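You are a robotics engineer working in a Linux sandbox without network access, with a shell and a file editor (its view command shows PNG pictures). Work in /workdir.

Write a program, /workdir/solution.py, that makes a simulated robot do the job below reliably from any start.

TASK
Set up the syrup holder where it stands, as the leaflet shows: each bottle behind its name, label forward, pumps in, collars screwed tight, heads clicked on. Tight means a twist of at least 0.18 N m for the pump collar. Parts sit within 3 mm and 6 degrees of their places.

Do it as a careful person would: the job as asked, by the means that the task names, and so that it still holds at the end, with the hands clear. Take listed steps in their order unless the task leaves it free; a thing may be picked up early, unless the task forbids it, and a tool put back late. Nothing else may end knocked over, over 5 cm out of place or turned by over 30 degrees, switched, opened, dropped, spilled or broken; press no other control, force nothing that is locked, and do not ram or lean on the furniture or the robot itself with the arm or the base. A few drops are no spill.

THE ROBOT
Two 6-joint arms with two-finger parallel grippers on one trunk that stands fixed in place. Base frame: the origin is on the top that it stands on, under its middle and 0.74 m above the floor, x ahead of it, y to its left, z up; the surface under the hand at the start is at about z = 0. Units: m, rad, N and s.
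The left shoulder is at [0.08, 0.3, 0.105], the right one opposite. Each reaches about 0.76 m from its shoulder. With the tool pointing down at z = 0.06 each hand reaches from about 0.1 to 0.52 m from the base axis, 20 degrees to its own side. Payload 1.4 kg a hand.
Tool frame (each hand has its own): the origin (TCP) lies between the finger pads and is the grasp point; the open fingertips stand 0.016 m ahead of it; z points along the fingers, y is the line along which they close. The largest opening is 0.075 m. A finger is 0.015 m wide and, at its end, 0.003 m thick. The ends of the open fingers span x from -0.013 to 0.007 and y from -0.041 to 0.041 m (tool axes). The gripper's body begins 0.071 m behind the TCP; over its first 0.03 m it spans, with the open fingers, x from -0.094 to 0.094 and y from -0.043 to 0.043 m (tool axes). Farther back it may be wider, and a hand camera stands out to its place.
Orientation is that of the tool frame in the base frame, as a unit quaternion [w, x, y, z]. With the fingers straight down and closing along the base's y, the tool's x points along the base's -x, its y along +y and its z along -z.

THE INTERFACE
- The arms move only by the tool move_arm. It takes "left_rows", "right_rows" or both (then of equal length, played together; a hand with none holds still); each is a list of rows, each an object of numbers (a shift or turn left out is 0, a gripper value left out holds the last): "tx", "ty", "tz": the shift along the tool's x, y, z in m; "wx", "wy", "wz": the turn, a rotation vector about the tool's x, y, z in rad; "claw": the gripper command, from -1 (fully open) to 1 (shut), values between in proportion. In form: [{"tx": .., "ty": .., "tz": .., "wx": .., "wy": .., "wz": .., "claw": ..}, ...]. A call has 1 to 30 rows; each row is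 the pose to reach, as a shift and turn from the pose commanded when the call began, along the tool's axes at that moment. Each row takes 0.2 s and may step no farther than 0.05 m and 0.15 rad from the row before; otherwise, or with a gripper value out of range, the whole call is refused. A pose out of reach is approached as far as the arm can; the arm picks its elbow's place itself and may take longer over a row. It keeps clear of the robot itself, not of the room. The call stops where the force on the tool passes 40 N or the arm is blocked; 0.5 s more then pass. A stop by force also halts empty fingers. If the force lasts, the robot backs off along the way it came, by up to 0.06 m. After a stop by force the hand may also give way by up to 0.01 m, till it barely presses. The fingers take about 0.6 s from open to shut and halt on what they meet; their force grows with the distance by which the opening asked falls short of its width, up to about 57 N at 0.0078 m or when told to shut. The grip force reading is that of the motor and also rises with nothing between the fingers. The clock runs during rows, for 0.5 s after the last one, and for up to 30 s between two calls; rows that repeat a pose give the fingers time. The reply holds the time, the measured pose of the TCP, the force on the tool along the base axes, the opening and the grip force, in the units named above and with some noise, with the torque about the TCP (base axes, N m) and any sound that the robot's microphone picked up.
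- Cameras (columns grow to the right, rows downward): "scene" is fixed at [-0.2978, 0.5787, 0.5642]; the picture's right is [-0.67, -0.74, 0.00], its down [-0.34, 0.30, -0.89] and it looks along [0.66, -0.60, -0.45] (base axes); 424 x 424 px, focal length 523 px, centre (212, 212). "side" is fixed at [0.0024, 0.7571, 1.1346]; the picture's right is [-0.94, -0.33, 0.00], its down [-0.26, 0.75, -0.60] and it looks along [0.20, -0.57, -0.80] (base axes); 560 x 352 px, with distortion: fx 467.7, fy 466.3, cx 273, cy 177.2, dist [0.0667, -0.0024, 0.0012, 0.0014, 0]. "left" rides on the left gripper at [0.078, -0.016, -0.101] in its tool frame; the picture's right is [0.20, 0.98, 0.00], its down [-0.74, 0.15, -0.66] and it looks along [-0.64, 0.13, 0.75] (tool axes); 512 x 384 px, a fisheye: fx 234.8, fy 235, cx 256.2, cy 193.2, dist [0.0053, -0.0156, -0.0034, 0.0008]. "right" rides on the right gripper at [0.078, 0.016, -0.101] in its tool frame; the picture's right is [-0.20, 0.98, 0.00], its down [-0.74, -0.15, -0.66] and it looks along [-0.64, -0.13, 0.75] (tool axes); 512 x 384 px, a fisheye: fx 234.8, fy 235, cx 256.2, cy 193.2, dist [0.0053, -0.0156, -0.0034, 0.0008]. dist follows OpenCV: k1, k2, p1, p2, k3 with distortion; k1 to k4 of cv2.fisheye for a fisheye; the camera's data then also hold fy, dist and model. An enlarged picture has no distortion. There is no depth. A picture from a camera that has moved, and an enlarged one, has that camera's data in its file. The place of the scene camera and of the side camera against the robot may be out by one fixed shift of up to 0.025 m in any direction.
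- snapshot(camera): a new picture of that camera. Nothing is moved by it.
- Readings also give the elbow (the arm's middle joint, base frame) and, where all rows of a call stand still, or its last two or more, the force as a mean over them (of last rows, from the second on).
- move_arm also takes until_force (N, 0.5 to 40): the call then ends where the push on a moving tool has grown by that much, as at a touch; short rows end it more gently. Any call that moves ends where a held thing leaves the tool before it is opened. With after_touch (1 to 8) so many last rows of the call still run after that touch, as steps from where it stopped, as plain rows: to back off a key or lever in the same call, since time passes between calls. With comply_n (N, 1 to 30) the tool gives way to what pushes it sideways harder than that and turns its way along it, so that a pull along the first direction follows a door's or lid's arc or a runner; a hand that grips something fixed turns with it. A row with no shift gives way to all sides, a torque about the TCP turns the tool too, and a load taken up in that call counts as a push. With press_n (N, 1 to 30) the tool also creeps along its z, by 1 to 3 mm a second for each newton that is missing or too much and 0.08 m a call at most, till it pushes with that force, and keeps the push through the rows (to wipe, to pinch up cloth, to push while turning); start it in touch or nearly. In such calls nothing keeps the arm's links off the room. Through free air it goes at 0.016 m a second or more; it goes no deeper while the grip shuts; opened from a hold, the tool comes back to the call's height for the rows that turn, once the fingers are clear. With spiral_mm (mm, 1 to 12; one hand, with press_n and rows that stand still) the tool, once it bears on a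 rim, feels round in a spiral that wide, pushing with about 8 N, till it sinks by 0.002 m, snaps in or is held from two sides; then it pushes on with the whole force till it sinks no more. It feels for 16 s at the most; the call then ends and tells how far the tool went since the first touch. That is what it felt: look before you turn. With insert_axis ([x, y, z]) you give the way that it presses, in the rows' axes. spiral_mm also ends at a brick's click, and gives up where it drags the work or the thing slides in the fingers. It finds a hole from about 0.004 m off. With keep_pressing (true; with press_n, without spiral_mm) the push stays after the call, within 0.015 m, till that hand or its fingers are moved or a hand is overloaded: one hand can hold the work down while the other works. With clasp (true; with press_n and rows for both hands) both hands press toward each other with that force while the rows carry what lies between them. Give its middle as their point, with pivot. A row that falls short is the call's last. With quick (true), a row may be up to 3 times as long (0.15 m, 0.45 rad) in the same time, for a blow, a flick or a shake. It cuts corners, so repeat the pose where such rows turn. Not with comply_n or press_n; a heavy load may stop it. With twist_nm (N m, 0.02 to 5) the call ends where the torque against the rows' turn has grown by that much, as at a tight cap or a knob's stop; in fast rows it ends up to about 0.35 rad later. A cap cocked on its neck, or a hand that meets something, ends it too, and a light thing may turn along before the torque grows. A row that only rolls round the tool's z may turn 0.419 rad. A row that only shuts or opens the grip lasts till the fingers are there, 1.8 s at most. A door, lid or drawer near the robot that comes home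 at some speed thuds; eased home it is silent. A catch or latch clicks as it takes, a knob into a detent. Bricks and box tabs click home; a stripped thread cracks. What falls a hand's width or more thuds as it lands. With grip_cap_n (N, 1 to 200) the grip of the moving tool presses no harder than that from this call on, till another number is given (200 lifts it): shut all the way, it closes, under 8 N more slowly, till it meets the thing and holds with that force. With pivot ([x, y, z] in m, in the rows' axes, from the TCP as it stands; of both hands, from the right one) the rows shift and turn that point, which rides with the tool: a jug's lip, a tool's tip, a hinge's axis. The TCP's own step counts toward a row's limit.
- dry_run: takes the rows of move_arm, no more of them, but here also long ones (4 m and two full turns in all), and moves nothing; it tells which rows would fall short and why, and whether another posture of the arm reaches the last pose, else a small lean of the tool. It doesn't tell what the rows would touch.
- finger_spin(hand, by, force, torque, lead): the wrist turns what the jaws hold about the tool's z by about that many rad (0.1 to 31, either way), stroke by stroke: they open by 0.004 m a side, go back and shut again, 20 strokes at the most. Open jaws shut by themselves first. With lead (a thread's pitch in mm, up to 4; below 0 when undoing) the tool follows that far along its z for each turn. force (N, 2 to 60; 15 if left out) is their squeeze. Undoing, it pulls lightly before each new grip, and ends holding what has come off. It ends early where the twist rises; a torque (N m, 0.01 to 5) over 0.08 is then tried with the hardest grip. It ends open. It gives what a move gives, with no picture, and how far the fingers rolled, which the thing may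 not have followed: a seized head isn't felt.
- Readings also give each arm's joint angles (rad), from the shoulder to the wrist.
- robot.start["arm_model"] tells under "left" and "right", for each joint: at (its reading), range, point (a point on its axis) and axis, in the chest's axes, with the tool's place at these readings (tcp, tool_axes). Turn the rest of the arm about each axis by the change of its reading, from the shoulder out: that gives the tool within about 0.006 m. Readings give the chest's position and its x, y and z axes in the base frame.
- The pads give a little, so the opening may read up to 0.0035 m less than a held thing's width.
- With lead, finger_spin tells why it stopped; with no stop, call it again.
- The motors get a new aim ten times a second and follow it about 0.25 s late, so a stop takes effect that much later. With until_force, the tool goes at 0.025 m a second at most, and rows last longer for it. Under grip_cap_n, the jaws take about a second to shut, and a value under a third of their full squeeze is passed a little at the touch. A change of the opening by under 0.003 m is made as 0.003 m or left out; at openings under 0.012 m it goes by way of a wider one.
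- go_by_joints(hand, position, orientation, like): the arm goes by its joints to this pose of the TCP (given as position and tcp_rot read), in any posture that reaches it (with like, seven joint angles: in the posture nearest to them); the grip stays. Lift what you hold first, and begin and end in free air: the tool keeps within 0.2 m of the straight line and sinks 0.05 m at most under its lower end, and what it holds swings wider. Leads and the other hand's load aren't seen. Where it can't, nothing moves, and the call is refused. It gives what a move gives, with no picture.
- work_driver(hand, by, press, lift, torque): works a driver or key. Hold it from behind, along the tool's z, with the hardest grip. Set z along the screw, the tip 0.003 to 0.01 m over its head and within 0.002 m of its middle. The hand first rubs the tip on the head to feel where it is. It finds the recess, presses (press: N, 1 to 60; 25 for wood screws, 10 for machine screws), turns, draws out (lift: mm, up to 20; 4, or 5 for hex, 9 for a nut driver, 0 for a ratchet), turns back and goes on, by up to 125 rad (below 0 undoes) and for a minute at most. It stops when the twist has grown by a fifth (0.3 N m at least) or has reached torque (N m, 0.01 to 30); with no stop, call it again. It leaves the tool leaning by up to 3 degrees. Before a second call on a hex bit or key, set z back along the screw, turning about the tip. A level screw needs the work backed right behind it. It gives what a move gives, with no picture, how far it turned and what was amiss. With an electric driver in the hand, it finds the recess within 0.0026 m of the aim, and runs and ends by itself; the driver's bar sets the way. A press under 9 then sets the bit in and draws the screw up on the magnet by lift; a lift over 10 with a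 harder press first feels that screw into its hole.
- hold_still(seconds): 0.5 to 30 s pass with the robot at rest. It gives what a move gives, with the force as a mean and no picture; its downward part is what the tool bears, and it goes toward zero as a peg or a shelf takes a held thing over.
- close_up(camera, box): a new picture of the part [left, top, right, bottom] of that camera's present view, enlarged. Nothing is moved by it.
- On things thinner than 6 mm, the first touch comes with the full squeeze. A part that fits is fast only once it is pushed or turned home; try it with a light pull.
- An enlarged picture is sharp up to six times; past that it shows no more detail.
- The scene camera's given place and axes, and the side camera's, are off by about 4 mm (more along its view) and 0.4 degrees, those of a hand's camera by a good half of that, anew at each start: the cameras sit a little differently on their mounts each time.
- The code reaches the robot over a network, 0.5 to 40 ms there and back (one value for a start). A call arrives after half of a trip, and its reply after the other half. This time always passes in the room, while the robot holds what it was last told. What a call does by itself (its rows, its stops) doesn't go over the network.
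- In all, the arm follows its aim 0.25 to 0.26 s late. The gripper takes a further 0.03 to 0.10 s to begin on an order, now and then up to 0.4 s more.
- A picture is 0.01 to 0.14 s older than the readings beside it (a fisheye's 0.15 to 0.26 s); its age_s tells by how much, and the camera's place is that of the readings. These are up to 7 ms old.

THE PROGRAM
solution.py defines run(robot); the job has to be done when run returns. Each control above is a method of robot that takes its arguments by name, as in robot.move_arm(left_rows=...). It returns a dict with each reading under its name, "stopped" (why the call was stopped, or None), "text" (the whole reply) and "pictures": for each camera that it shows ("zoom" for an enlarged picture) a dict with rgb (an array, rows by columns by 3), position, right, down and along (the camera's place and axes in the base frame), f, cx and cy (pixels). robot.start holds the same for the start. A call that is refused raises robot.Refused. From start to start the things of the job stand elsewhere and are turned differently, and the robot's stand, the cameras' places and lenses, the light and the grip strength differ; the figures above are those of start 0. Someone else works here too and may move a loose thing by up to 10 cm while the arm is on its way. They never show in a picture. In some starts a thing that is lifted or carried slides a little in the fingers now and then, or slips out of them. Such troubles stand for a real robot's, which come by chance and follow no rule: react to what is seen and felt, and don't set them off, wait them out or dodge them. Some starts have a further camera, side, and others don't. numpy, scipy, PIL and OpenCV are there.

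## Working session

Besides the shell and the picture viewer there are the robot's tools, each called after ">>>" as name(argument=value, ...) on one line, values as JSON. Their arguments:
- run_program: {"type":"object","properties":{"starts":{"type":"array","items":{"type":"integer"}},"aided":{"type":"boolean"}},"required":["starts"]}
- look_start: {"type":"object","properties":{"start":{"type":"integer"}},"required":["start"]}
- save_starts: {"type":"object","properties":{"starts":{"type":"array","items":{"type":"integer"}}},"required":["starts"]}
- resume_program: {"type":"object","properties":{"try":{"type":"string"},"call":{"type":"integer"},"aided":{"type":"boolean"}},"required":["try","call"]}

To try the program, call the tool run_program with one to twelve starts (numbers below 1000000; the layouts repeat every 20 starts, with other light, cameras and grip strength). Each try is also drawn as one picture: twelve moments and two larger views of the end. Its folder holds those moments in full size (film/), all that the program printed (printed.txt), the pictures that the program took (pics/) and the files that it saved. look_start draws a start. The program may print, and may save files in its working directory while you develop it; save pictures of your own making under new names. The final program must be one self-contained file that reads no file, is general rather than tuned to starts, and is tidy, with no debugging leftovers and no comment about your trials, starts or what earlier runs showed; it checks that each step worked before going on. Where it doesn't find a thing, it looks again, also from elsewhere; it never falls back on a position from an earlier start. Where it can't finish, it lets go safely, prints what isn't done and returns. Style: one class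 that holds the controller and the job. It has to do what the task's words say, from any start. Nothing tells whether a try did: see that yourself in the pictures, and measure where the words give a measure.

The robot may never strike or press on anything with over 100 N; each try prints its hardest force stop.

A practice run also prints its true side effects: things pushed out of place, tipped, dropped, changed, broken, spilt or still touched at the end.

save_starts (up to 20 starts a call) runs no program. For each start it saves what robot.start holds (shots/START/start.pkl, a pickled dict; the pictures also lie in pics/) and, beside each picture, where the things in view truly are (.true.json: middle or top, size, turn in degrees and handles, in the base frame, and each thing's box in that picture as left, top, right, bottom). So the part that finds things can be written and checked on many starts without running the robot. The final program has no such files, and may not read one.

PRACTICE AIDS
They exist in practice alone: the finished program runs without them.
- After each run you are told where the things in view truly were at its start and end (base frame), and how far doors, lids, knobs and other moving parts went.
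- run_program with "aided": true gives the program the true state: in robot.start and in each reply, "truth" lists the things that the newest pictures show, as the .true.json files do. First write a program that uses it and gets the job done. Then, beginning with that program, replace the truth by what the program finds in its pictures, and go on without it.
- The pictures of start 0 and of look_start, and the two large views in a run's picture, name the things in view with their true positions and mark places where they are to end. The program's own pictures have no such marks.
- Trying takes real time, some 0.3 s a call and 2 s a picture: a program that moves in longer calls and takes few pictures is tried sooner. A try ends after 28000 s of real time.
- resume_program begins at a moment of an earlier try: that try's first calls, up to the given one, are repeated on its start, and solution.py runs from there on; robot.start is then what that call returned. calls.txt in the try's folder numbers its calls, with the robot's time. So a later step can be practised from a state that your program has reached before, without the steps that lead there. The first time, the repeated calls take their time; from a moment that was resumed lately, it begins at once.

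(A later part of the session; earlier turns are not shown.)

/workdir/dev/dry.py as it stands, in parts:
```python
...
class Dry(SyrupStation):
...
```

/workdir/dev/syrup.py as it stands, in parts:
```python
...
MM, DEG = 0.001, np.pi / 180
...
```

>>> run_program(starts=[240,241,242,243,244,245,246,247,248,249])

```text
start 240: the program ran to its end; ended at 954 s after 668 calls; force stops 0; side effects: none; picture: runs/038_start240/film.png
truly, at the start (base frame, m): vanilla syrup bottle middle [0.417, 0.21, 0.073], turned 83.0 degrees; syrup pump middle [0.425, 0.038, 0.094], turned -90.0 degrees; caramel syrup bottle middle [0.405, 0.098, 0.073], turned 169.0 degrees; syrup pump middle [0.425, -0.027, 0.094], turned -90.0 degrees; mint syrup bottle middle [0.42, 0.29, 0.073], turned -90.0 degrees; syrup pump middle [0.425, -0.092, 0.094], turned -90.0 degrees; pump collar middle [0.223, 0.285, 0.017], turned 90.0 degrees; pump head middle [0.211, -0.079, 0.019], turned -134.0 degrees; pump collar middle [0.291, 0.285, 0.017], turned 90.0 degrees; pump head middle [0.282, -0.086, 0.019], turned 0.0 degrees; pump collar middle [0.353, 0.285, 0.017], turned 90.0 degrees; pump head middle [0.344, -0.086, 0.019], turned 0.0 degrees; syrup leaflet middle [0.586, -0.38, 0.133], turned -94.0 degrees; small drying board middle [0.335, 0.1, 0.067], turned -90.0 degrees; syrup holder middle [0.265, 0.1, 0.025], turned -90.0 degrees; teal t-shirt middle [0.306, -0.637, 0.037], its own corners (two of the hem, then the upper outer ends) [[0.29, -0.655, 0.005], [0.299, -0.604, 0.006], [0.27, -0.549, 0.005], [0.356, -0.682, 0.005]], the middle of its top edge [0.303, -0.609, 0.068], 18% lying open
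truly, at the end (base frame, m): vanilla syrup bottle middle [0.265, 0.175, 0.081], turned -92.0 degrees; syrup pump middle [0.266, 0.176, 0.106], turned -54.0 degrees; caramel syrup bottle middle [0.265, 0.1, 0.081], turned -92.0 degrees; syrup pump middle [0.265, 0.101, 0.106], turned -124.0 degrees; mint syrup bottle middle [0.265, 0.025, 0.081], turned -92.0 degrees; syrup pump middle [0.265, 0.025, 0.106], turned -103.0 degrees; pump collar middle [0.265, 0.175, 0.143], turned -20.0 degrees; pump head middle [0.25, 0.176, 0.186], turned -93.0 degrees; pump collar middle [0.265, 0.025, 0.143], turned 105.0 degrees; pump head middle [0.25, 0.101, 0.186], turned -91.0 degrees; pump collar middle [0.265, 0.1, 0.143], turned 82.0 degrees; pump head middle [0.249, 0.025, 0.186], turned -91.0 degrees; syrup holder middle [0.265, 0.1, 0.025], turned -90.0 degrees; small drying board middle [0.335, 0.1, 0.067], turned -90.0 degrees; syrup leaflet middle [0.586, -0.38, 0.133], turned -94.0 degrees; teal t-shirt middle [0.306, -0.637, 0.037], its own corners (two of the hem, then the upper outer ends) [[0.29, -0.655, 0.005], [0.299, -0.604, 0.006], [0.27, -0.549, 0.005], [0.356, -0.682, 0.005]], the middle of its top edge [0.303, -0.609, 0.068], 18% lying open

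start 241: the program ran to its end; ended at 946 s after 675 calls; force stops 0; side effects: none; picture: runs/038_start241/film.png
truly, at the start (base frame, m): vanilla syrup bottle middle [0.431, 0.15, 0.073], turned -90.0 degrees; syrup pump middle [0.425, -0.012, 0.094], turned -90.0 degrees; caramel syrup bottle middle [0.439, 0.067, 0.073], turned -18.0 degrees; syrup pump middle [0.425, -0.077, 0.094], turned -90.0 degrees; mint syrup bottle middle [0.436, 0.24, 0.073], turned 130.0 degrees; syrup pump middle [0.425, -0.142, 0.094], turned -90.0 degrees; pump collar middle [0.214, 0.246, 0.017], turned 165.0 degrees; pump head middle [0.219, -0.116, 0.019], turned 9.0 degrees; pump collar middle [0.291, 0.235, 0.017], turned 90.0 degrees; pump head middle [0.282, -0.136, 0.019], turned 0.0 degrees; pump collar middle [0.353, 0.235, 0.017], turned 90.0 degrees; pump head middle [0.344, -0.136, 0.019], turned 0.0 degrees; syrup leaflet middle [0.599, -0.322, 0.133], turned -90.0 degrees; small drying board middle [0.335, 0.05, 0.067], turned -90.0 degrees; syrup holder middle [0.265, 0.05, 0.025], turned -90.0 degrees; teal t-shirt middle [0.306, -0.687, 0.037], its own corners (two of the hem, then the upper outer ends) [[0.29, -0.705, 0.005], [0.299, -0.654, 0.006], [0.27, -0.599, 0.005], [0.356, -0.732, 0.005]], the middle of its top edge [0.303, -0.659, 0.068], 18% lying open
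truly, at the end (base frame, m): vanilla syrup bottle middle [0.265, 0.125, 0.081], turned -93.0 degrees; syrup pump middle [0.266, 0.125, 0.106], turned -85.0 degrees; caramel syrup bottle middle [0.265, 0.05, 0.081], turned -92.0 degrees; syrup pump middle [0.265, -0.024, 0.106], turned -66.0 degrees; mint syrup bottle middle [0.265, -0.025, 0.081], turned -92.0 degrees; syrup pump middle [0.265, 0.051, 0.106], turned -53.0 degrees; pump collar middle [0.265, 0.125, 0.143], turned -158.0 degrees; pump head middle [0.25, 0.051, 0.186], turned -90.0 degrees; pump collar middle [0.265, -0.025, 0.143], turned 91.0 degrees; pump head middle [0.25, 0.125, 0.186], turned -91.0 degrees; pump collar middle [0.265, 0.05, 0.143], turned 79.0 degrees; pump head middle [0.249, -0.024, 0.186], turned -92.0 degrees; syrup holder middle [0.265, 0.05, 0.025], turned -90.0 degrees; syrup leaflet middle [0.599, -0.322, 0.133], turned -90.0 degrees; small drying board middle [0.335, 0.05, 0.067], turned -90.0 degrees; teal t-shirt middle [0.306, -0.687, 0.037], its own corners (two of the hem, then the upper outer ends) [[0.29, -0.705, 0.005], [0.299, -0.654, 0.006], [0.27, -0.599, 0.005], [0.356, -0.732, 0.005]], the middle of its top edge [0.303, -0.659, 0.068], 18% lying open

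start 242: the program ran to its end; ended at 967 s after 682 calls; force stops 0; side effects: none; picture: runs/038_start242/film.png
truly, at the start (base frame, m): vanilla syrup bottle middle [0.42, 0.102, 0.073], turned -90.0 degrees; syrup pump middle [0.425, -0.062, 0.094], turned -90.0 degrees; caramel syrup bottle middle [0.42, 0.014, 0.073], turned -90.0 degrees; syrup pump middle [0.425, -0.127, 0.094], turned -90.0 degrees; mint syrup bottle middle [0.42, 0.19, 0.073], turned -90.0 degrees; syrup pump middle [0.425, -0.192, 0.094], turned -90.0 degrees; pump collar middle [0.223, 0.185, 0.017], turned 90.0 degrees; pump head middle [0.202, -0.175, 0.019], turned 0.0 degrees; pump collar middle [0.291, 0.185, 0.017], turned 90.0 degrees; pump head middle [0.273, -0.16, 0.019], turned 115.0 degrees; pump collar middle [0.353, 0.185, 0.017], turned 90.0 degrees; pump head middle [0.344, -0.186, 0.019], turned 0.0 degrees; syrup leaflet middle [0.601, -0.436, 0.133], turned -91.0 degrees; small drying board middle [0.335, 0.0, 0.067], turned -90.0 degrees; syrup holder middle [0.265, 0.0, 0.025], turned -90.0 degrees; yellow bar cloth middle [0.321, 0.699, 0.023], its own corners [[0.331, 0.802, 0.012], [0.331, 0.694, 0.005], [0.335, 0.575, 0.038], [0.234, 0.734, 0.005]], 33% lying open
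truly, at the end (base frame, m): vanilla syrup bottle middle [0.266, 0.075, 0.081], turned -92.0 degrees; syrup pump middle [0.266, -0.074, 0.106], turned -83.0 degrees; caramel syrup bottle middle [0.265, 0.0, 0.081], turned -92.0 degrees; syrup pump middle [0.265, 0.0, 0.106], turned -60.0 degrees; mint syrup bottle middle [0.265, -0.074, 0.081], turned -92.0 degrees; syrup pump middle [0.265, 0.075, 0.106], turned -30.0 degrees; pump collar middle [0.265, -0.074, 0.143], turned 142.0 degrees; pump head middle [0.25, 0.075, 0.186], turned -91.0 degrees; pump collar middle [0.265, 0.0, 0.143], turned 93.0 degrees; pump head middle [0.25, -0.074, 0.186], turned -93.0 degrees; pump collar middle [0.266, 0.075, 0.143], turned 76.0 degrees; pump head middle [0.25, 0.0, 0.186], turned -91.0 degrees; syrup holder middle [0.265, 0.0, 0.025], turned -90.0 degrees; syrup leaflet middle [0.601, -0.436, 0.133], turned -91.0 degrees; small drying board middle [0.335, 0.0, 0.067], turned -90.0 degrees; yellow bar cloth middle [0.321, 0.699, 0.023], its own corners [[0.331, 0.802, 0.012], [0.331, 0.694, 0.005], [0.335, 0.575, 0.038], [0.234, 0.734, 0.005]], 33% lying open

start 243: the program ran to its end; ended at 942 s after 699 calls; force stops 0; side effects: none; picture: runs/038_start243/film.png
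truly, at the start (base frame, m): vanilla syrup bottle middle [0.42, 0.102, 0.073], turned -90.0 degrees; syrup pump middle [0.425, -0.062, 0.094], turned -90.0 degrees; caramel syrup bottle middle [0.437, 0.007, 0.073], turned -69.0 degrees; syrup pump middle [0.425, -0.127, 0.094], turned -90.0 degrees; mint syrup bottle middle [0.438, 0.21, 0.073], turned -99.0 degrees; syrup pump middle [0.425, -0.192, 0.094], turned -90.0 degrees; pump collar middle [0.223, 0.185, 0.017], turned 90.0 degrees; pump head middle [0.22, -0.186, 0.019], turned 0.0 degrees; pump collar middle [0.291, 0.185, 0.017], turned 90.0 degrees; pump head middle [0.282, -0.186, 0.019], turned 0.0 degrees; pump collar middle [0.353, 0.185, 0.017], turned 90.0 degrees; pump head middle [0.344, -0.186, 0.019], turned 0.0 degrees; syrup leaflet middle [0.566, -0.487, 0.133], turned -95.0 degrees; small drying board middle [0.335, 0.0, 0.067], turned -90.0 degrees; syrup holder middle [0.265, 0.0, 0.025], turned -90.0 degrees; yellow bar cloth middle [0.321, 0.699, 0.023], its own corners [[0.331, 0.802, 0.012], [0.331, 0.694, 0.005], [0.335, 0.575, 0.038], [0.234, 0.734, 0.005]], 33% lying open
truly, at the end (base frame, m): vanilla syrup bottle middle [0.266, 0.075, 0.081], turned -92.0 degrees; syrup pump middle [0.266, -0.074, 0.106], turned -93.0 degrees; caramel syrup bottle middle [0.266, 0.0, 0.081], turned -92.0 degrees; syrup pump middle [0.266, 0.001, 0.106], turned -91.0 degrees; mint syrup bottle middle [0.265, -0.075, 0.081], turned -92.0 degrees; syrup pump middle [0.265, 0.076, 0.106], turned -71.0 degrees; pump collar middle [0.265, -0.075, 0.143], turned 135.0 degrees; pump head middle [0.25, 0.076, 0.186], turned -91.0 degrees; pump collar middle [0.266, 0.0, 0.143], turned 40.0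 degrees; pump head middle [0.25, 0.001, 0.186], turned -92.0 degrees; pump collar middle [0.266, 0.075, 0.143], turned 67.0 degrees; pump head middle [0.25, -0.074, 0.186], turned -93.0 degrees; syrup leaflet middle [0.566, -0.487, 0.133], turned -95.0 degrees; syrup holder middle [0.265, 0.0, 0.025], turned -90.0 degrees; small drying board middle [0.335, 0.0, 0.067], turned -90.0 degrees; yellow bar cloth middle [0.321, 0.699, 0.023], its own corners [[0.331, 0.802, 0.012], [0.331, 0.694, 0.005], [0.335, 0.575, 0.038], [0.234, 0.734, 0.005]], 33% lying open

start 244: the program ran to its end; ended at 973 s after 712 calls; force stops 0; side effects: none; picture: runs/038_start244/film.png
truly, at the start (base frame, m): vanilla syrup bottle middle [0.42, 0.102, 0.073], turned -90.0 degrees; syrup pump middle [0.425, -0.062, 0.094], turned -90.0 degrees; caramel syrup bottle middle [0.407, 0.001, 0.073], turned -123.0 degrees; syrup pump middle [0.425, -0.127, 0.094], turned -90.0 degrees; mint syrup bottle middle [0.431, 0.18, 0.073], turned 64.0 degrees; syrup pump middle [0.425, -0.192, 0.094], turned -90.0 degrees; pump collar middle [0.223, 0.185, 0.017], turned 90.0 degrees; pump head middle [0.22, -0.186, 0.019], turned 0.0 degrees; pump collar middle [0.291, 0.185, 0.017], turned 90.0 degrees; pump head middle [0.282, -0.186, 0.019], turned 0.0 degrees; pump collar middle [0.353, 0.185, 0.017], turned 90.0 degrees; pump head middle [0.34, -0.185, 0.019], turned -92.0 degrees; syrup leaflet middle [0.586, -0.487, 0.133], turned -94.0 degrees; small drying board middle [0.335, 0.0, 0.067], turned -90.0 degrees; syrup holder middle [0.265, 0.0, 0.025], turned -90.0 degrees; yellow bar cloth middle [0.321, 0.699, 0.023], its own corners [[0.331, 0.802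, 0.012], [0.331, 0.694, 0.005], [0.335, 0.575, 0.038], [0.234, 0.734, 0.005]], 33% lying open
truly, at the end (base frame, m): vanilla syrup bottle middle [0.266, 0.075, 0.081], turned -91.0 degrees; syrup pump middle [0.266, -0.074, 0.106], turned -73.0 degrees; caramel syrup bottle middle [0.266, 0.0, 0.081], turned -92.0 degrees; syrup pump middle [0.265, 0.075, 0.106], turned -43.0 degrees; mint syrup bottle middle [0.265, -0.075, 0.081], turned -93.0 degrees; syrup pump middle [0.266, 0.0, 0.106], turned -43.0 degrees; pump collar middle [0.265, -0.075, 0.143], turned 171.0 degrees; pump head middle [0.249, 0.076, 0.186], turned -91.0 degrees; pump collar middle [0.266, 0.0, 0.143], turned 98.0 degrees; pump head middle [0.251, 0.0, 0.186], turned -92.0 degrees; pump collar middle [0.266, 0.075, 0.143], turned 78.0 degrees; pump head middle [0.25, -0.074, 0.186], turned -92.0 degrees; syrup leaflet middle [0.586, -0.487, 0.133], turned -94.0 degrees; small drying board middle [0.335, 0.0, 0.067], turned -90.0 degrees; syrup holder middle [0.265, 0.0, 0.025], turned -90.0 degrees; yellow bar cloth middle [0.321, 0.699, 0.023], its own corners [[0.331, 0.802, 0.012], [0.331, 0.694, 0.005], [0.335, 0.575, 0.038], [0.234, 0.734, 0.005]], 33% lying open

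start 245: the program ran to its end; ended at 995 s after 686 calls; force stops 0; side effects: none; picture: runs/038_start245/film.png
truly, at the start (base frame, m): vanilla syrup bottle middle [0.4, 0.106, 0.073], turned -177.0 degrees; syrup pump middle [0.425, -0.062, 0.094], turned -90.0 degrees; caramel syrup bottle middle [0.42, 0.014, 0.073], turned -90.0 degrees; syrup pump middle [0.425, -0.127, 0.094], turned -90.0 degrees; mint syrup bottle middle [0.42, 0.19, 0.073], turned -90.0 degrees; syrup pump middle [0.425, -0.192, 0.094], turned -90.0 degrees; pump collar middle [0.223, 0.185, 0.017], turned 90.0 degrees; pump head middle [0.194, -0.161, 0.019], turned -82.0 degrees; pump collar middle [0.291, 0.185, 0.017], turned 90.0 degrees; pump head middle [0.282, -0.186, 0.019], turned 0.0 degrees; pump collar middle [0.353, 0.185, 0.017], turned 90.0 degrees; pump head middle [0.361, -0.166, 0.019], turned 18.0 degrees; syrup leaflet middle [0.546, -0.459, 0.133], turned -90.0 degrees; small drying board middle [0.335, 0.0, 0.067], turned -90.0 degrees; syrup holder middle [0.265, 0.0, 0.025], turned -90.0 degrees; yellow bar cloth middle [0.321, 0.699, 0.023], its own corners [[0.331, 0.802, 0.012], [0.331, 0.694, 0.005], [0.335, 0.575, 0.038], [0.234, 0.734, 0.005]], 33% lying open
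truly, at the end (base frame, m): vanilla syrup bottle middle [0.266, 0.075, 0.081], turned -92.0 degrees; syrup pump middle [0.266, 0.0, 0.106], turned -72.0 degrees; caramel syrup bottle middle [0.266, 0.0, 0.081], turned -92.0 degrees; syrup pump middle [0.266, -0.076, 0.106], turned -60.0 degrees; mint syrup bottle middle [0.265, -0.075, 0.081], turned -91.0 degrees; syrup pump middle [0.266, 0.074, 0.106], turned -83.0 degrees; pump collar middle [0.265, -0.075, 0.143], turned 144.0 degrees; pump head middle [0.251, 0.074, 0.186], turned -91.0 degrees; pump collar middle [0.266, 0.0, 0.143], turned 85.0 degrees; pump head middle [0.25, 0.0, 0.185], turned -91.0 degrees; pump collar middle [0.266, 0.075, 0.143], turned 69.0 degrees; pump head middle [0.251, -0.075, 0.186], turned -91.0 degrees; syrup leaflet middle [0.546, -0.459, 0.133], turned -90.0 degrees; syrup holder middle [0.265, 0.0, 0.025], turned -90.0 degrees; small drying board middle [0.335, 0.0, 0.067], turned -90.0 degrees; yellow bar cloth middle [0.321, 0.699, 0.023], its own corners [[0.331, 0.802, 0.012], [0.331, 0.694, 0.005], [0.335, 0.575, 0.038], [0.234, 0.734, 0.005]], 33% lying open

start 246: the program ran to its end; ended at 972 s after 724 calls; force stops 0; side effects: none; picture: runs/038_start246/film.png
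truly, at the start (base frame, m): vanilla syrup bottle middle [0.42, 0.102, 0.073], turned -90.0 degrees; syrup pump middle [0.425, -0.062, 0.094], turned -90.0 degrees; caramel syrup bottle middle [0.401, 0.015, 0.073], turned 139.0 degrees; syrup pump middle [0.425, -0.127, 0.094], turned -90.0 degrees; mint syrup bottle middle [0.42, 0.19, 0.073], turned -90.0 degrees; syrup pump middle [0.425, -0.192, 0.094], turned -90.0 degrees; pump collar middle [0.223, 0.185, 0.017], turned 90.0 degrees; pump head middle [0.22, -0.186, 0.019], turned 0.0 degrees; pump collar middle [0.291, 0.185, 0.017], turned 90.0 degrees; pump head middle [0.282, -0.186, 0.019], turned 0.0 degrees; pump collar middle [0.353, 0.185, 0.017], turned 90.0 degrees; pump head middle [0.351, -0.168, 0.019], turned -25.0 degrees; syrup leaflet middle [0.581, -0.456, 0.133], turned -90.0 degrees; small drying board middle [0.335, 0.0, 0.067], turned -90.0 degrees; syrup holder middle [0.265, 0.0, 0.025], turned -90.0 degrees; yellow bar cloth middle [0.321, 0.699, 0.023], its own corners [[0.331, 0.802, 0.012], [0.331, 0.694, 0.005], [0.335, 0.575, 0.038], [0.234, 0.734, 0.005]], 33% lying open
truly, at the end (base frame, m): vanilla syrup bottle middle [0.265, 0.075, 0.081], turned -92.0 degrees; syrup pump middle [0.266, -0.075, 0.106], turned -64.0 degrees; caramel syrup bottle middle [0.266, 0.0, 0.081], turned -92.0 degrees; syrup pump middle [0.265, 0.075, 0.106], turned -49.0 degrees; mint syrup bottle middle [0.266, -0.075, 0.081], turned -91.0 degrees; syrup pump middle [0.266, 0.0, 0.106], turned -42.0 degrees; pump collar middle [0.266, -0.075, 0.143], turned 141.0 degrees; pump head middle [0.25, 0.075, 0.186], turned -90.0 degrees; pump collar middle [0.266, 0.0, 0.143], turned 108.0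 degrees; pump head middle [0.25, 0.0, 0.186], turned -89.0 degrees; pump collar middle [0.265, 0.075, 0.143], turned 79.0 degrees; pump head middle [0.25, -0.075, 0.186], turned -90.0 degrees; syrup leaflet middle [0.581, -0.456, 0.133], turned -90.0 degrees; syrup holder middle [0.265, 0.0, 0.025], turned -90.0 degrees; small drying board middle [0.335, 0.0, 0.067], turned -90.0 degrees; teal t-shirt middle [0.306, -0.737, 0.037], its own corners (two of the hem, then the upper outer ends) [[0.29, -0.755, 0.005], [0.299, -0.704, 0.006], [0.27, -0.649, 0.005], [0.356, -0.782, 0.005]], the middle of its top edge [0.303, -0.709, 0.068], 18% lying open

start 247: the program ran to its end; ended at 931 s after 654 calls; force stops 0; side effects: none; picture: runs/038_start247/film.png
truly, at the start (base frame, m): vanilla syrup bottle middle [0.42, 0.102, 0.073], turned -90.0 degrees; syrup pump middle [0.425, -0.062, 0.094], turned -90.0 degrees; caramel syrup bottle middle [0.42, 0.014, 0.073], turned -90.0 degrees; syrup pump middle [0.425, -0.127, 0.094], turned -90.0 degrees; mint syrup bottle middle [0.42, 0.19, 0.073], turned -90.0 degrees; syrup pump middle [0.425, -0.192, 0.094], turned -90.0 degrees; pump collar middle [0.214, 0.165, 0.017], turned -154.0 degrees; pump head middle [0.22, -0.186, 0.019], turned 0.0 degrees; pump collar middle [0.291, 0.185, 0.017], turned 90.0 degrees; pump head middle [0.282, -0.186, 0.019], turned 0.0 degrees; pump collar middle [0.353, 0.185, 0.017], turned 90.0 degrees; pump head middle [0.344, -0.186, 0.019], turned 0.0 degrees; syrup leaflet middle [0.566, -0.457, 0.133], turned -91.0 degrees; small drying board middle [0.335, 0.0, 0.067], turned -90.0 degrees; syrup holder middle [0.265, 0.0, 0.025], turned -90.0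 degrees; yellow bar cloth middle [0.321, 0.699, 0.023], its own corners [[0.331, 0.802, 0.012], [0.331, 0.694, 0.005], [0.335, 0.575, 0.038], [0.234, 0.734, 0.005]], 33% lying open
truly, at the end (base frame, m): vanilla syrup bottle middle [0.266, 0.075, 0.081], turned -92.0 degrees; syrup pump middle [0.265, -0.075, 0.106], turned -105.0 degrees; caramel syrup bottle middle [0.265, 0.0, 0.081], turned -92.0 degrees; syrup pump middle [0.265, 0.001, 0.106], turned -102.0 degrees; mint syrup bottle middle [0.265, -0.075, 0.081], turned -93.0 degrees; syrup pump middle [0.266, 0.076, 0.106], turned -30.0 degrees; pump collar middle [0.265, -0.075, 0.143], turned 132.0 degrees; pump head middle [0.251, 0.077, 0.186], turned -92.0 degrees; pump collar middle [0.265, 0.0, 0.143], turned 42.0 degrees; pump head middle [0.25, 0.001, 0.186], turned -91.0 degrees; pump collar middle [0.266, 0.075, 0.143], turned 67.0 degrees; pump head middle [0.25, -0.074, 0.186], turned -92.0 degrees; syrup leaflet middle [0.566, -0.457, 0.133], turned -91.0 degrees; small drying board middle [0.335, 0.0, 0.067], turned -90.0 degrees; syrup holder middle [0.265, 0.0, 0.025], turned -90.0 degrees; yellow bar cloth middle [0.321, 0.699, 0.023], its own corners [[0.331, 0.802, 0.012], [0.331, 0.694, 0.005], [0.335, 0.575, 0.038], [0.234, 0.734, 0.005]], 33% lying open

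start 248: the program ran to its end; ended at 1013 s after 747 calls; force stops 0; side effects: none; picture: runs/038_start248/film.png
truly, at the start (base frame, m): vanilla syrup bottle middle [0.427, 0.111, 0.073], turned -139.0 degrees; syrup pump middle [0.425, -0.062, 0.094], turned -90.0 degrees; caramel syrup bottle middle [0.406, 0.016, 0.073], turned 110.0 degrees; syrup pump middle [0.425, -0.127, 0.094], turned -90.0 degrees; mint syrup bottle middle [0.42, 0.19, 0.073], turned -90.0 degrees; syrup pump middle [0.425, -0.192, 0.094], turned -90.0 degrees; pump collar middle [0.21, 0.18, 0.017], turned -26.0 degrees; pump head middle [0.22, -0.186, 0.019], turned 0.0 degrees; pump collar middle [0.291, 0.185, 0.017], turned 90.0 degrees; pump head middle [0.275, -0.173, 0.019], turned -174.0 degrees; pump collar middle [0.353, 0.185, 0.017], turned 90.0 degrees; pump head middle [0.344, -0.186, 0.019], turned 0.0 degrees; syrup leaflet middle [0.589, -0.463, 0.133], turned -94.0 degrees; small drying board middle [0.335, 0.0, 0.067], turned -90.0 degrees; syrup holder middle [0.265, 0.0, 0.025], turned -90.0 degrees; yellow bar cloth middle [0.321, 0.699, 0.023], its own corners [[0.331, 0.802, 0.012], [0.331, 0.694, 0.005], [0.335, 0.575, 0.038], [0.234, 0.734, 0.005]], 33% lying open
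truly, at the end (base frame, m): vanilla syrup bottle middle [0.266, 0.075, 0.081], turned -92.0 degrees; syrup pump middle [0.265, -0.074, 0.106], turned -84.0 degrees; caramel syrup bottle middle [0.265, 0.0, 0.081], turned -92.0 degrees; syrup pump middle [0.265, 0.001, 0.106], turned -103.0 degrees; mint syrup bottle middle [0.265, -0.075, 0.081], turned -93.0 degrees; syrup pump middle [0.266, 0.075, 0.106], turned -100.0 degrees; pump collar middle [0.265, -0.075, 0.143], turned 27.0 degrees; pump head middle [0.25, 0.076, 0.186], turned -91.0 degrees; pump collar middle [0.265, 0.0, 0.143], turned 91.0 degrees; pump head middle [0.249, 0.001, 0.186], turned -91.0 degrees; pump collar middle [0.266, 0.075, 0.143], turned 83.0 degrees; pump head middle [0.25, -0.074, 0.186], turned -92.0 degrees; syrup leaflet middle [0.589, -0.463, 0.133], turned -94.0 degrees; small drying board middle [0.335, 0.0, 0.067], turned -90.0 degrees; syrup holder middle [0.265, 0.0, 0.025], turned -90.0 degrees; yellow bar cloth middle [0.321, 0.699, 0.023], its own corners [[0.331, 0.802, 0.012], [0.331, 0.694, 0.005], [0.335, 0.575, 0.038], [0.234, 0.734, 0.005]], 33% lying open

start 249: the program ran to its end; ended at 1412 s after 924 calls; force stops 0; side effects: none; picture: runs/038_start249/film.png
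truly, at the start (base frame, m): vanilla syrup bottle middle [0.37, 0.152, 0.073], turned -90.0 degrees; syrup pump middle [0.375, -0.012, 0.094], turned -90.0 degrees; caramel syrup bottle middle [0.37, 0.064, 0.073], turned -90.0 degrees; syrup pump middle [0.375, -0.077, 0.094], turned -90.0 degrees; mint syrup bottle middle [0.381, 0.245, 0.073], turned 115.0 degrees; syrup pump middle [0.375, -0.142, 0.094], turned -90.0 degrees; pump collar middle [0.173, 0.235, 0.017], turned 90.0 degrees; pump head middle [0.162, -0.109, 0.019], turned 175.0 degrees; pump collar middle [0.241, 0.235, 0.017], turned 90.0 degrees; pump head middle [0.232, -0.136, 0.019], turned 0.0 degrees; pump collar middle [0.303, 0.235, 0.017], turned 90.0 degrees; pump head middle [0.315, -0.118, 0.019], turned 178.0 degrees; syrup leaflet middle [0.519, -0.426, 0.133], turned -91.0 degrees; syrup holder middle [0.215, 0.05, 0.025], turned -90.0 degrees; small drying board middle [0.285, 0.05, 0.067], turned -90.0 degrees; teal t-shirt middle [0.256, -0.687, 0.037], its own corners (two of the hem, then the upper outer ends) [[0.24, -0.705, 0.005], [0.249, -0.654, 0.006], [0.22, -0.599, 0.005], [0.306, -0.732, 0.005]], the middle of its top edge [0.253, -0.659, 0.068], 18% lying open
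truly, at the end (base frame, m): vanilla syrup bottle middle [0.215, 0.125, 0.081], turned -93.0 degrees; syrup pump middle [0.215, 0.05, 0.106], turned -62.0 degrees; caramel syrup bottle middle [0.215, 0.05, 0.081], turned -92.0 degrees; syrup pump middle [0.215, -0.025, 0.106], turned -70.0 degrees; mint syrup bottle middle [0.215, -0.025, 0.081], turned -93.0 degrees; syrup pump middle [0.215, 0.125, 0.106], turned -96.0 degrees; pump collar middle [0.215, 0.125, 0.143], turned 134.0 degrees; pump head middle [0.2, -0.025, 0.186], turned -91.0 degrees; pump collar middle [0.215, -0.025, 0.143], turned 121.0 degrees; pump head middle [0.2, 0.05, 0.186], turned -92.0 degrees; pump collar middle [0.215, 0.05, 0.143], turned 89.0 degrees; pump head middle [0.2, 0.125, 0.186], turned -94.0 degrees; syrup leaflet middle [0.519, -0.426, 0.133], turned -91.0 degrees; syrup holder middle [0.215, 0.05, 0.025], turned -90.0 degrees; small drying board middle [0.285, 0.05, 0.067], turned -90.0 degrees; teal t-shirt middle [0.256, -0.687, 0.037], its own corners (two of the hem, then the upper outer ends) [[0.24, -0.705, 0.005], [0.249, -0.654, 0.006], [0.22, -0.599, 0.005], [0.306, -0.732, 0.005]], the middle of its top edge [0.253, -0.659, 0.068], 18% lying open
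Trouble: the left hand found no free way.
Trouble: the left hand found no free way.
```

View /workdir/runs/038_start249/film.png

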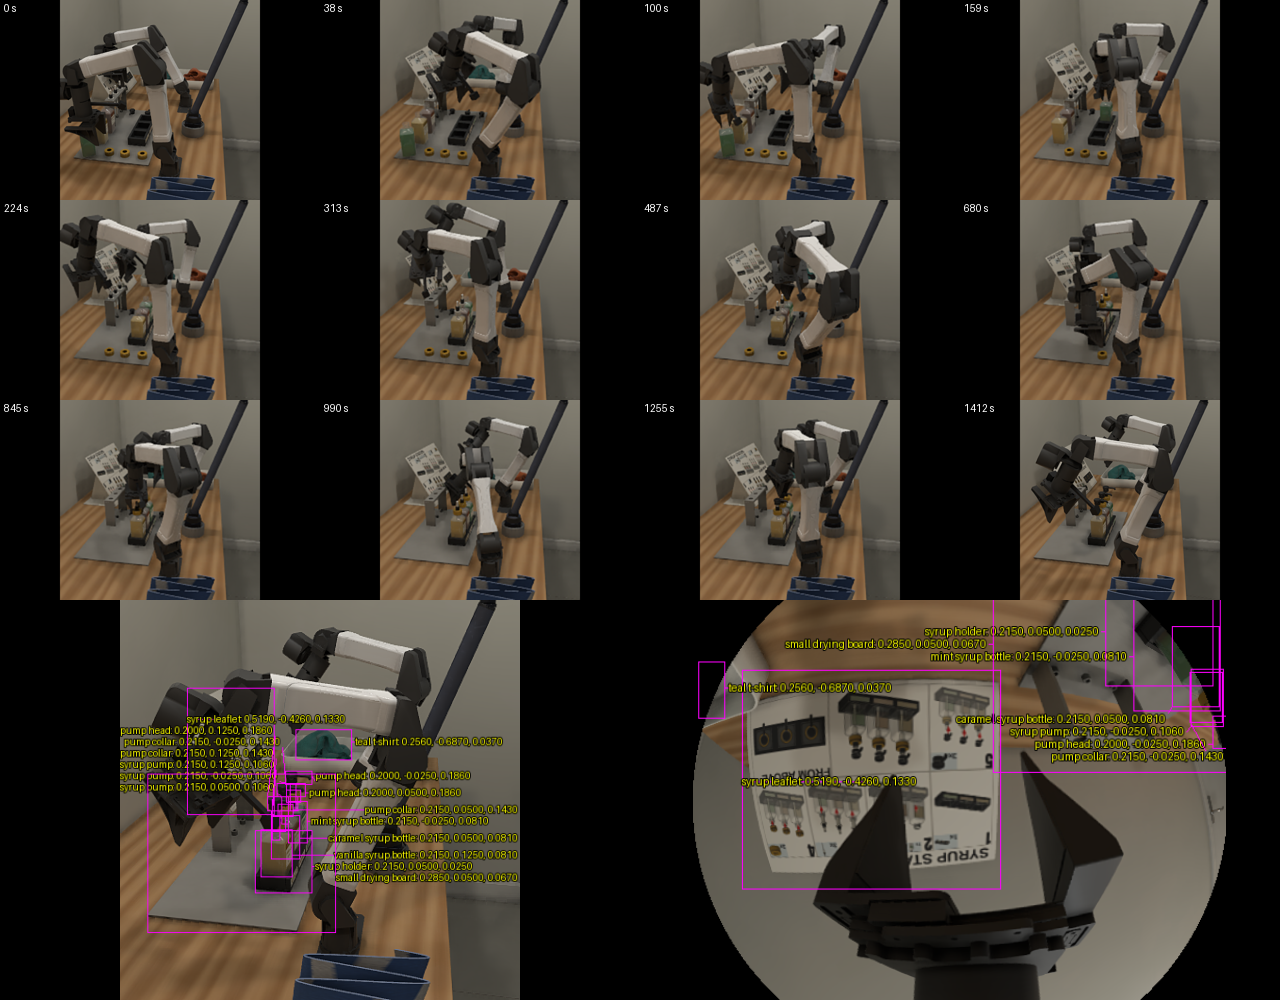

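```bash
cd /workdir/runs; ls 038_start249; head -c 1500 038_start249/calls.txt; echo; grep -n -i 'twist' 038_start249/calls.txt | cut -c1-260 | tail -30; cat 038_start24*/printed.txt
```

```text
calls.txt
film
film.png
pics
printed.txt
solution.py
1 3.1 s move_arm
2 6.2 s move_arm
3 7.2 s move_arm
4 7.2 s snapshot
5 10.3 s move_arm
6 10.4 s snapshot
7 13.5 s move_arm
8 13.5 s snapshot
9 16.0 s move_arm
10 16.0 s snapshot
11 17.3 s move_arm
12 17.3 s snapshot
13 19.9 s move_arm
14 19.9 s snapshot
15 22.8 s move_arm
16 22.8 s snapshot
17 25.2 s move_arm
18 25.2 s snapshot
19 28.8 s move_arm
20 28.8 s snapshot
21 31.5 s move_arm
22 31.5 s snapshot
23 33.8 s move_arm
24 33.8 s snapshot
25 36.0 s move_arm
26 36.0 s snapshot
27 38.4 s move_arm
28 38.4 s snapshot
29 40.6 s move_arm
30 40.6 s snapshot
31 51.0 s move_arm
32 51.0 s snapshot
33 52.9 s close_up
34 53.3 s close_up
35 56.4 s move_arm
36 56.4 s snapshot
37 56.8 s close_up
38 57.5 s close_up
39 59.9 s move_arm
40 59.9 s snapshot
41 60.2 s close_up
42 60.8 s close_up
43 63.3 s move_arm
44 63.3 s snapshot
45 63.7 s close_up
46 64.1 s close_up
47 66.9 s move_arm
48 66.9 s snapshot
49 67.2 s close_up
50 67.9 s close_up
51 70.3 s move_arm
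52 70.3 s snapshot
53 70.7 s close_up
54 71.0 s close_up
55 80.1 s move_arm
56 83.1 s move_arm
57 83.1 s snapshot
58 83.3 s close_up
59 85.0 s move_arm
60 85.0 s close_up
61 86.5 s move_arm
62 86.5 s close_up
63 88.2 s move_arm
64 90.1 s move_arm
65 90.2 s close_up
66 94.3 s move_arm
67 94.3 s snapshot
68 94.5 s snapshot
69 94.9 s close_up
70 97.4 s move_arm
71 97.4 s close_up
72 97.8 s close_up
73 99.7 s move_arm
74 99.7 s close_up
75 99.9 s close_up
76 101.6 s move_arm
77 103.3 s move_arm
78 103.3 s close_up
79 112.4 s move_arm
80 112.7
Trouble: the left hand found no free way.
Trouble: the left hand found no free way.
```

```bash
cd /workdir/dev; cat > q24.py <<'EOF'
import glob,os,cv2,sys,numpy as np
ims=[]
for run in sorted(glob.glob('/workdir/runs/'+sys.argv[1])):
    fs=sorted((f for f in glob.glob(run+'/pics/*.png')),key=lambda f:int(os.path.basename(f).split('_')[0]))
    whole=[f for f in fs if 'zoom' not in f][-4:]
    for f in whole[-2:-1]+whole[-4:-3]:
        im=cv2.imread(f); im=np.clip(255*(im/255*1.3)**.75,0,255).astype(np.uint8)
        im=cv2.resize(im[:300,60:460][::-1,::-1],(400,300)); cv2.putText(im,run[-3:],(5,20),0,.7,(0,255,255),2); ims.append(im)
while len(ims)%4: ims.append(0*ims[0])
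cv2.imwrite('/workdir/pics/m.png',np.vstack([np.hstack(ims[i:i+4]) for i in range(0,len(ims),4)]))
EOF
python q24.py '038_start24*'
```

```text
(no output)
```

View /workdir/pics/m.png

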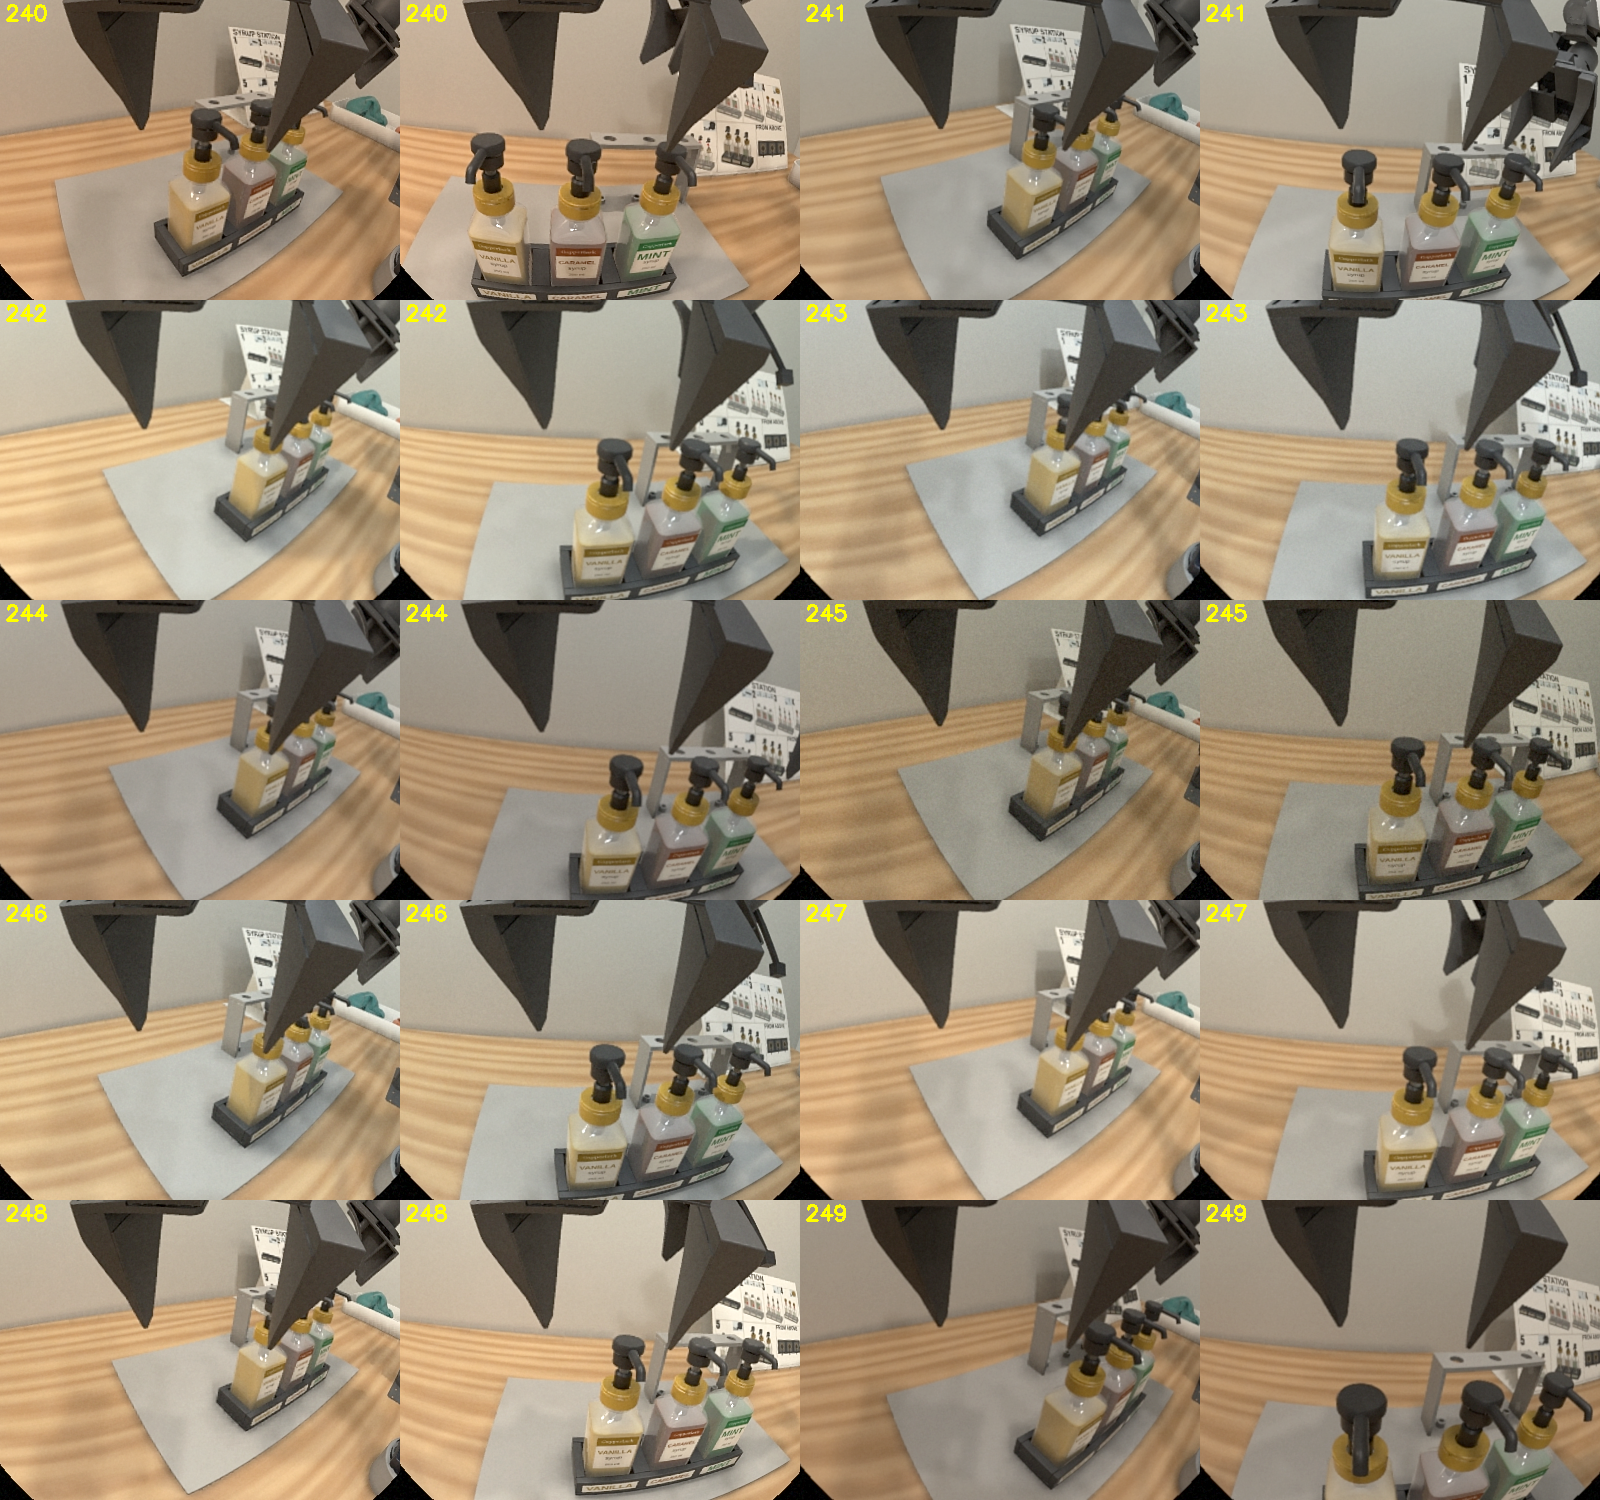

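```bash
cd /workdir/dev; cat dry.py; python - <<'EOF'
import re
L=[l.split() for l in open('/workdir/runs/038_start249/calls.txt')]
t=[float(l[1]) for l in L]
for i in range(1,len(L)):
    if t[i]-t[i-1]>15: print(L[i],round(t[i]-t[i-1],1))
EOF
```

```text
"""Kinematic dry run of the job's planning on a layout: perfect arms, perfect sight."""
from rig import *
import json,glob
class Dry(SyrupStation):
    def __init__(s,n):
        st=pickle.load(open('/workdir/shots/%d/start.pkl'%n,'rb')); super().__init__(Record(start=st,n=0)); s.out=[]
        T=[]
        for f in glob.glob('/workdir/shots/%d/pics/*.true.json'%n):
            j=json.load(open(f)); j=j if isinstance(j,list) else next(v for v in j.values() if isinstance(v,list))
            for x in true_things(j):
                if not any(x[0]==y[0] and np.allclose(x[1],y[1],atol=2e-3) for y in T): T.append(x)
        g=lambda k:[p for m,p in T if m==k]
        s.board.pose=g('board')[0]; B=inverse(s.board.pose); s.holder.pose=B@g('holder')[0]
        for b in s.bottles: b.pose=B@g(b.name)[0]; b.faces[0]=1
        for c,p in zip(s.collars,g('collar')): c.pose=B@p
        for c,p in zip(s.heads,g('head')): c.pose=B@p
        s.missing=(3-len(g('collar')),3-len(g('head')))
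        for t in s.things: t.lost=False
        s.names=np.eye(3); s.troubles=0; s.update(); s.least=1; s.reply={'stopped':None}; s.moves=0
    def move(s,arm,poses,claw=None,speed=.15,**k):
        poses=np.array(poses); sl=s.reaches(arm,poses).min(); s.moves+=1
        if sl<0.02: s.out.append('SLACK%.2f'%sl)
        arm.joints=joints_for(arm.foot,poses[-1]); arm.read=poses[-1]
        if claw is not None: arm.width=claw
        s.update(); return True
    def grip(s,arm,width,**k):
        arm.width=width or 2*GRIPS[s.target.kind].radius-1*MM; s.update()
    def look(s,arm,target=None,radius=0):
        for t in s.things: t.seen,t.match=99,.9
        return Record(good=True)
    def take(s,plan):
        thing=plan.thing; s.target=thing; t=plan.goal@plan.grasp
        s.out.append('%s:%s%d/%d'%(thing.name[:3],plan.arm.hand[0],np.degrees(np.arctan2(t[1,2],t[0,2])),round(np.degrees(np.arccos(-t[2,2]))))); super().take(plan)
    def survey(s): pass
    def click(s,arm,place,seat): s.move(arm,[s.holding_at(arm,raised(seat(),-.012))]); return True
    def sweep(s,c):
        k=super().sweep(c); s.target=c; s.out.append('T%s%d'%(k.arm.hand[0],10*len(k.grasps)-10)); return k
    def screw(s,arm,collar,angle,sink,speed):
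        super().screw(arm,collar,angle,sink,speed); return speed>.1 or angle<5*DEG
    def attempt(s,step,*place): step(*place); return True
    def press(s,arm,f): pass
if __name__=='__main__':
    for n in eval(sys.argv[1]):
        s=Dry(n); t=time.time()
        try: s.work()
        except RuntimeError as x: s.out.append('FAIL '+str(x)); dump(s,'/tmp/f%d.pkl'%n)
        print(n,s.missing if any(s.missing) else '','%.0fs'%(time.time()-t),*s.out,flush=True)
['515', '679.8', 's', 'move_arm'] 18.0
['627', '873.9', 's', 'move_arm'] 20.4
['652', '917.1', 's', 'move_arm'] 18.4
['692', '990.0', 's', 'move_arm'] 17.5
['712', '1034.0', 's', 'move_arm'] 18.5
['748', '1104.0', 's', 'move_arm'] 17.5
['749', '1134.9', 's', 'move_arm'] 30.9
['762', '1158.7', 's', 'move_arm'] 16.6
['763', '1190.4', 's', 'move_arm'] 31.7
['819', '1281.0', 's', 'move_arm'] 19.3
```

```bash
cd /workdir/dev; export OMP_NUM_THREADS=1 OPENBLAS_NUM_THREADS=1; cat > q25.py <<'EOF'
from dry import *
for n in range(20):
    s=Dry(n); f=lambda t:'%d,%d,%d'%(t.pose[0,3]/MM,t.pose[1,3]/MM,np.degrees(np.arctan2(t.pose[1,0],t.pose[0,0])))
    print(n,f(s.board),'H',f(s.holder),'B',*map(f,s.bottles),'C',*map(f,s.collars),'h',*map(f,s.heads), 'foot',(s.arms['left'].foot[:3,3]/MM).round())
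EOF
python q25.py
```

```text
0 335,100,0 H -70,0,0 B 81,109,173 70,-2,-100 84,189,0 C -112,184,0 -44,184,0 17,184,0 h -112,-189,-43 -53,-170,89 8,-170,89 foot [ 60. 300. 105.]
1 335,50,0 H -70,0,0 B 95,99,0 103,17,72 100,190,-140 C -121,196,0 -44,185,0 17,185,0 h -118,-150,99 -53,-170,89 8,-170,89 foot [ 60. 300. 105.]
2 335,0,0 H -70,0,0 B 84,101,0 84,14,0 84,190,0 C -112,185,0 -44,185,0 17,185,0 h -133,-159,89 -76,-166,-155 8,-170,89 foot [ 60. 300. 105.]
3 335,0,0 H -70,0,0 B 84,101,0 101,7,21 102,210,-9 C -112,185,0 -44,185,0 17,185,0 h -115,-170,89 -53,-170,89 8,-170,89 foot [ 60. 300. 105.]
4 335,0,0 H -70,0,0 B 84,101,0 71,1,-33 95,180,154 C -112,185,0 -44,185,0 17,185,0 h -115,-170,89 -53,-170,89 20,-185,-2 foot [ 60. 300. 105.]
5 335,0,0 H -70,0,0 B 65,106,-87 84,14,0 84,190,0 C -112,185,0 -44,185,0 17,185,0 h -125,-158,8 -53,-170,89 21,-151,108 foot [ 60. 300. 105.]
6 335,0,0 H -70,0,0 B 84,101,0 66,15,-131 84,190,0 C -112,185,0 -44,185,0 17,185,0 h -115,-170,89 -53,-170,89 22,-153,65 foot [ 60. 300. 105.]
7 335,0,0 H -70,0,0 B 84,101,0 84,14,0 84,190,0 C -121,165,0 -44,185,0 17,185,0 h -115,-170,89 -53,-170,89 8,-170,89 foot [ 60. 300. 105.]
8 335,0,0 H -70,0,0 B 91,111,-49 71,16,-160 84,190,0 C -125,180,0 -44,185,0 17,185,0 h -115,-170,89 -58,-188,-84 8,-170,89 foot [ 60. 300. 105.]
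9 284,50,0 H -69,0,0 B 85,101,0 85,13,0 96,195,-155 C -111,185,0 -43,185,0 18,185,0 h -124,-174,-95 -52,-170,89 29,-183,-91 foot [ 60. 300. 105.]
10 335,50,0 H -70,0,0 B 98,85,-105 84,13,0 84,190,0 C -112,185,0 -44,185,0 17,185,0 h -102,-180,-64 -53,-170,89 8,-170,89 foot [ 60. 300. 105.]
11 335,0,0 H -70,0,0 B 84,101,0 84,14,0 84,190,0 C -130,174,0 -44,185,0 18,173,0 h -115,-170,89 -53,-170,89 8,-170,89 foot [ 60. 300. 105.]
12 335,0,0 H -70,0,0 B 84,101,0 84,14,0 84,190,0 C -112,185,0 -44,185,0 13,204,0 h -115,-170,89 -53,-170,89 8,-170,89 foot [ 60. 300. 105.]
13 335,0,0 H -70,0,0 B 84,101,0 84,14,0 87,208,98 C -127,195,0 -44,185,0 17,185,0 h -115,-170,89 -53,-170,89 8,-170,89 foot [ 60. 300. 105.]
14 335,0,0 H -70,0,0 B 84,101,0 67,-4,-102 84,190,0 C -130,171,0 -44,185,0 17,185,0 h -133,-170,177 -53,-170,89 8,-170,89 foot [ 60. 300. 105.]
15 335,0,0 H -70,0,0 B 84,101,0 84,14,0 98,192,173 C -112,185,0 -44,185,0 17,185,0 h -115,-170,89 -53,-170,89 8,-170,89 foot [ 60. 300. 105.]
16 335,0,0 H -70,0,0 B 91,108,9 84,14,0 100,202,-6 C -112,185,0 -41,203,0 17,185,0 h -115,-170,89 -53,-170,89 8,-170,89 foot [ 60. 300. 105.]
17 335,0,0 H -70,0,0 B 84,101,0 98,22,-109 84,190,0 C -123,170,0 -44,185,0 17,185,0 h -128,-155,73 -53,-170,89 8,-170,89 foot [ 60. 300. 105.]
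18 335,0,0 H -70,0,0 B 84,101,0 84,14,0 84,190,0 C -112,185,0 -44,185,0 17,185,0 h -115,-170,89 -53,-170,89 8,-170,89 foot [ 60. 300. 105.]
19 335,0,0 H -70,0,0 B 84,101,0 84,14,0 89,171,95 C -112,185,0 -44,185,0 17,185,0 h -115,-170,89 -53,-170,89 8,-170,89 foot [ 60. 300. 105.]
```

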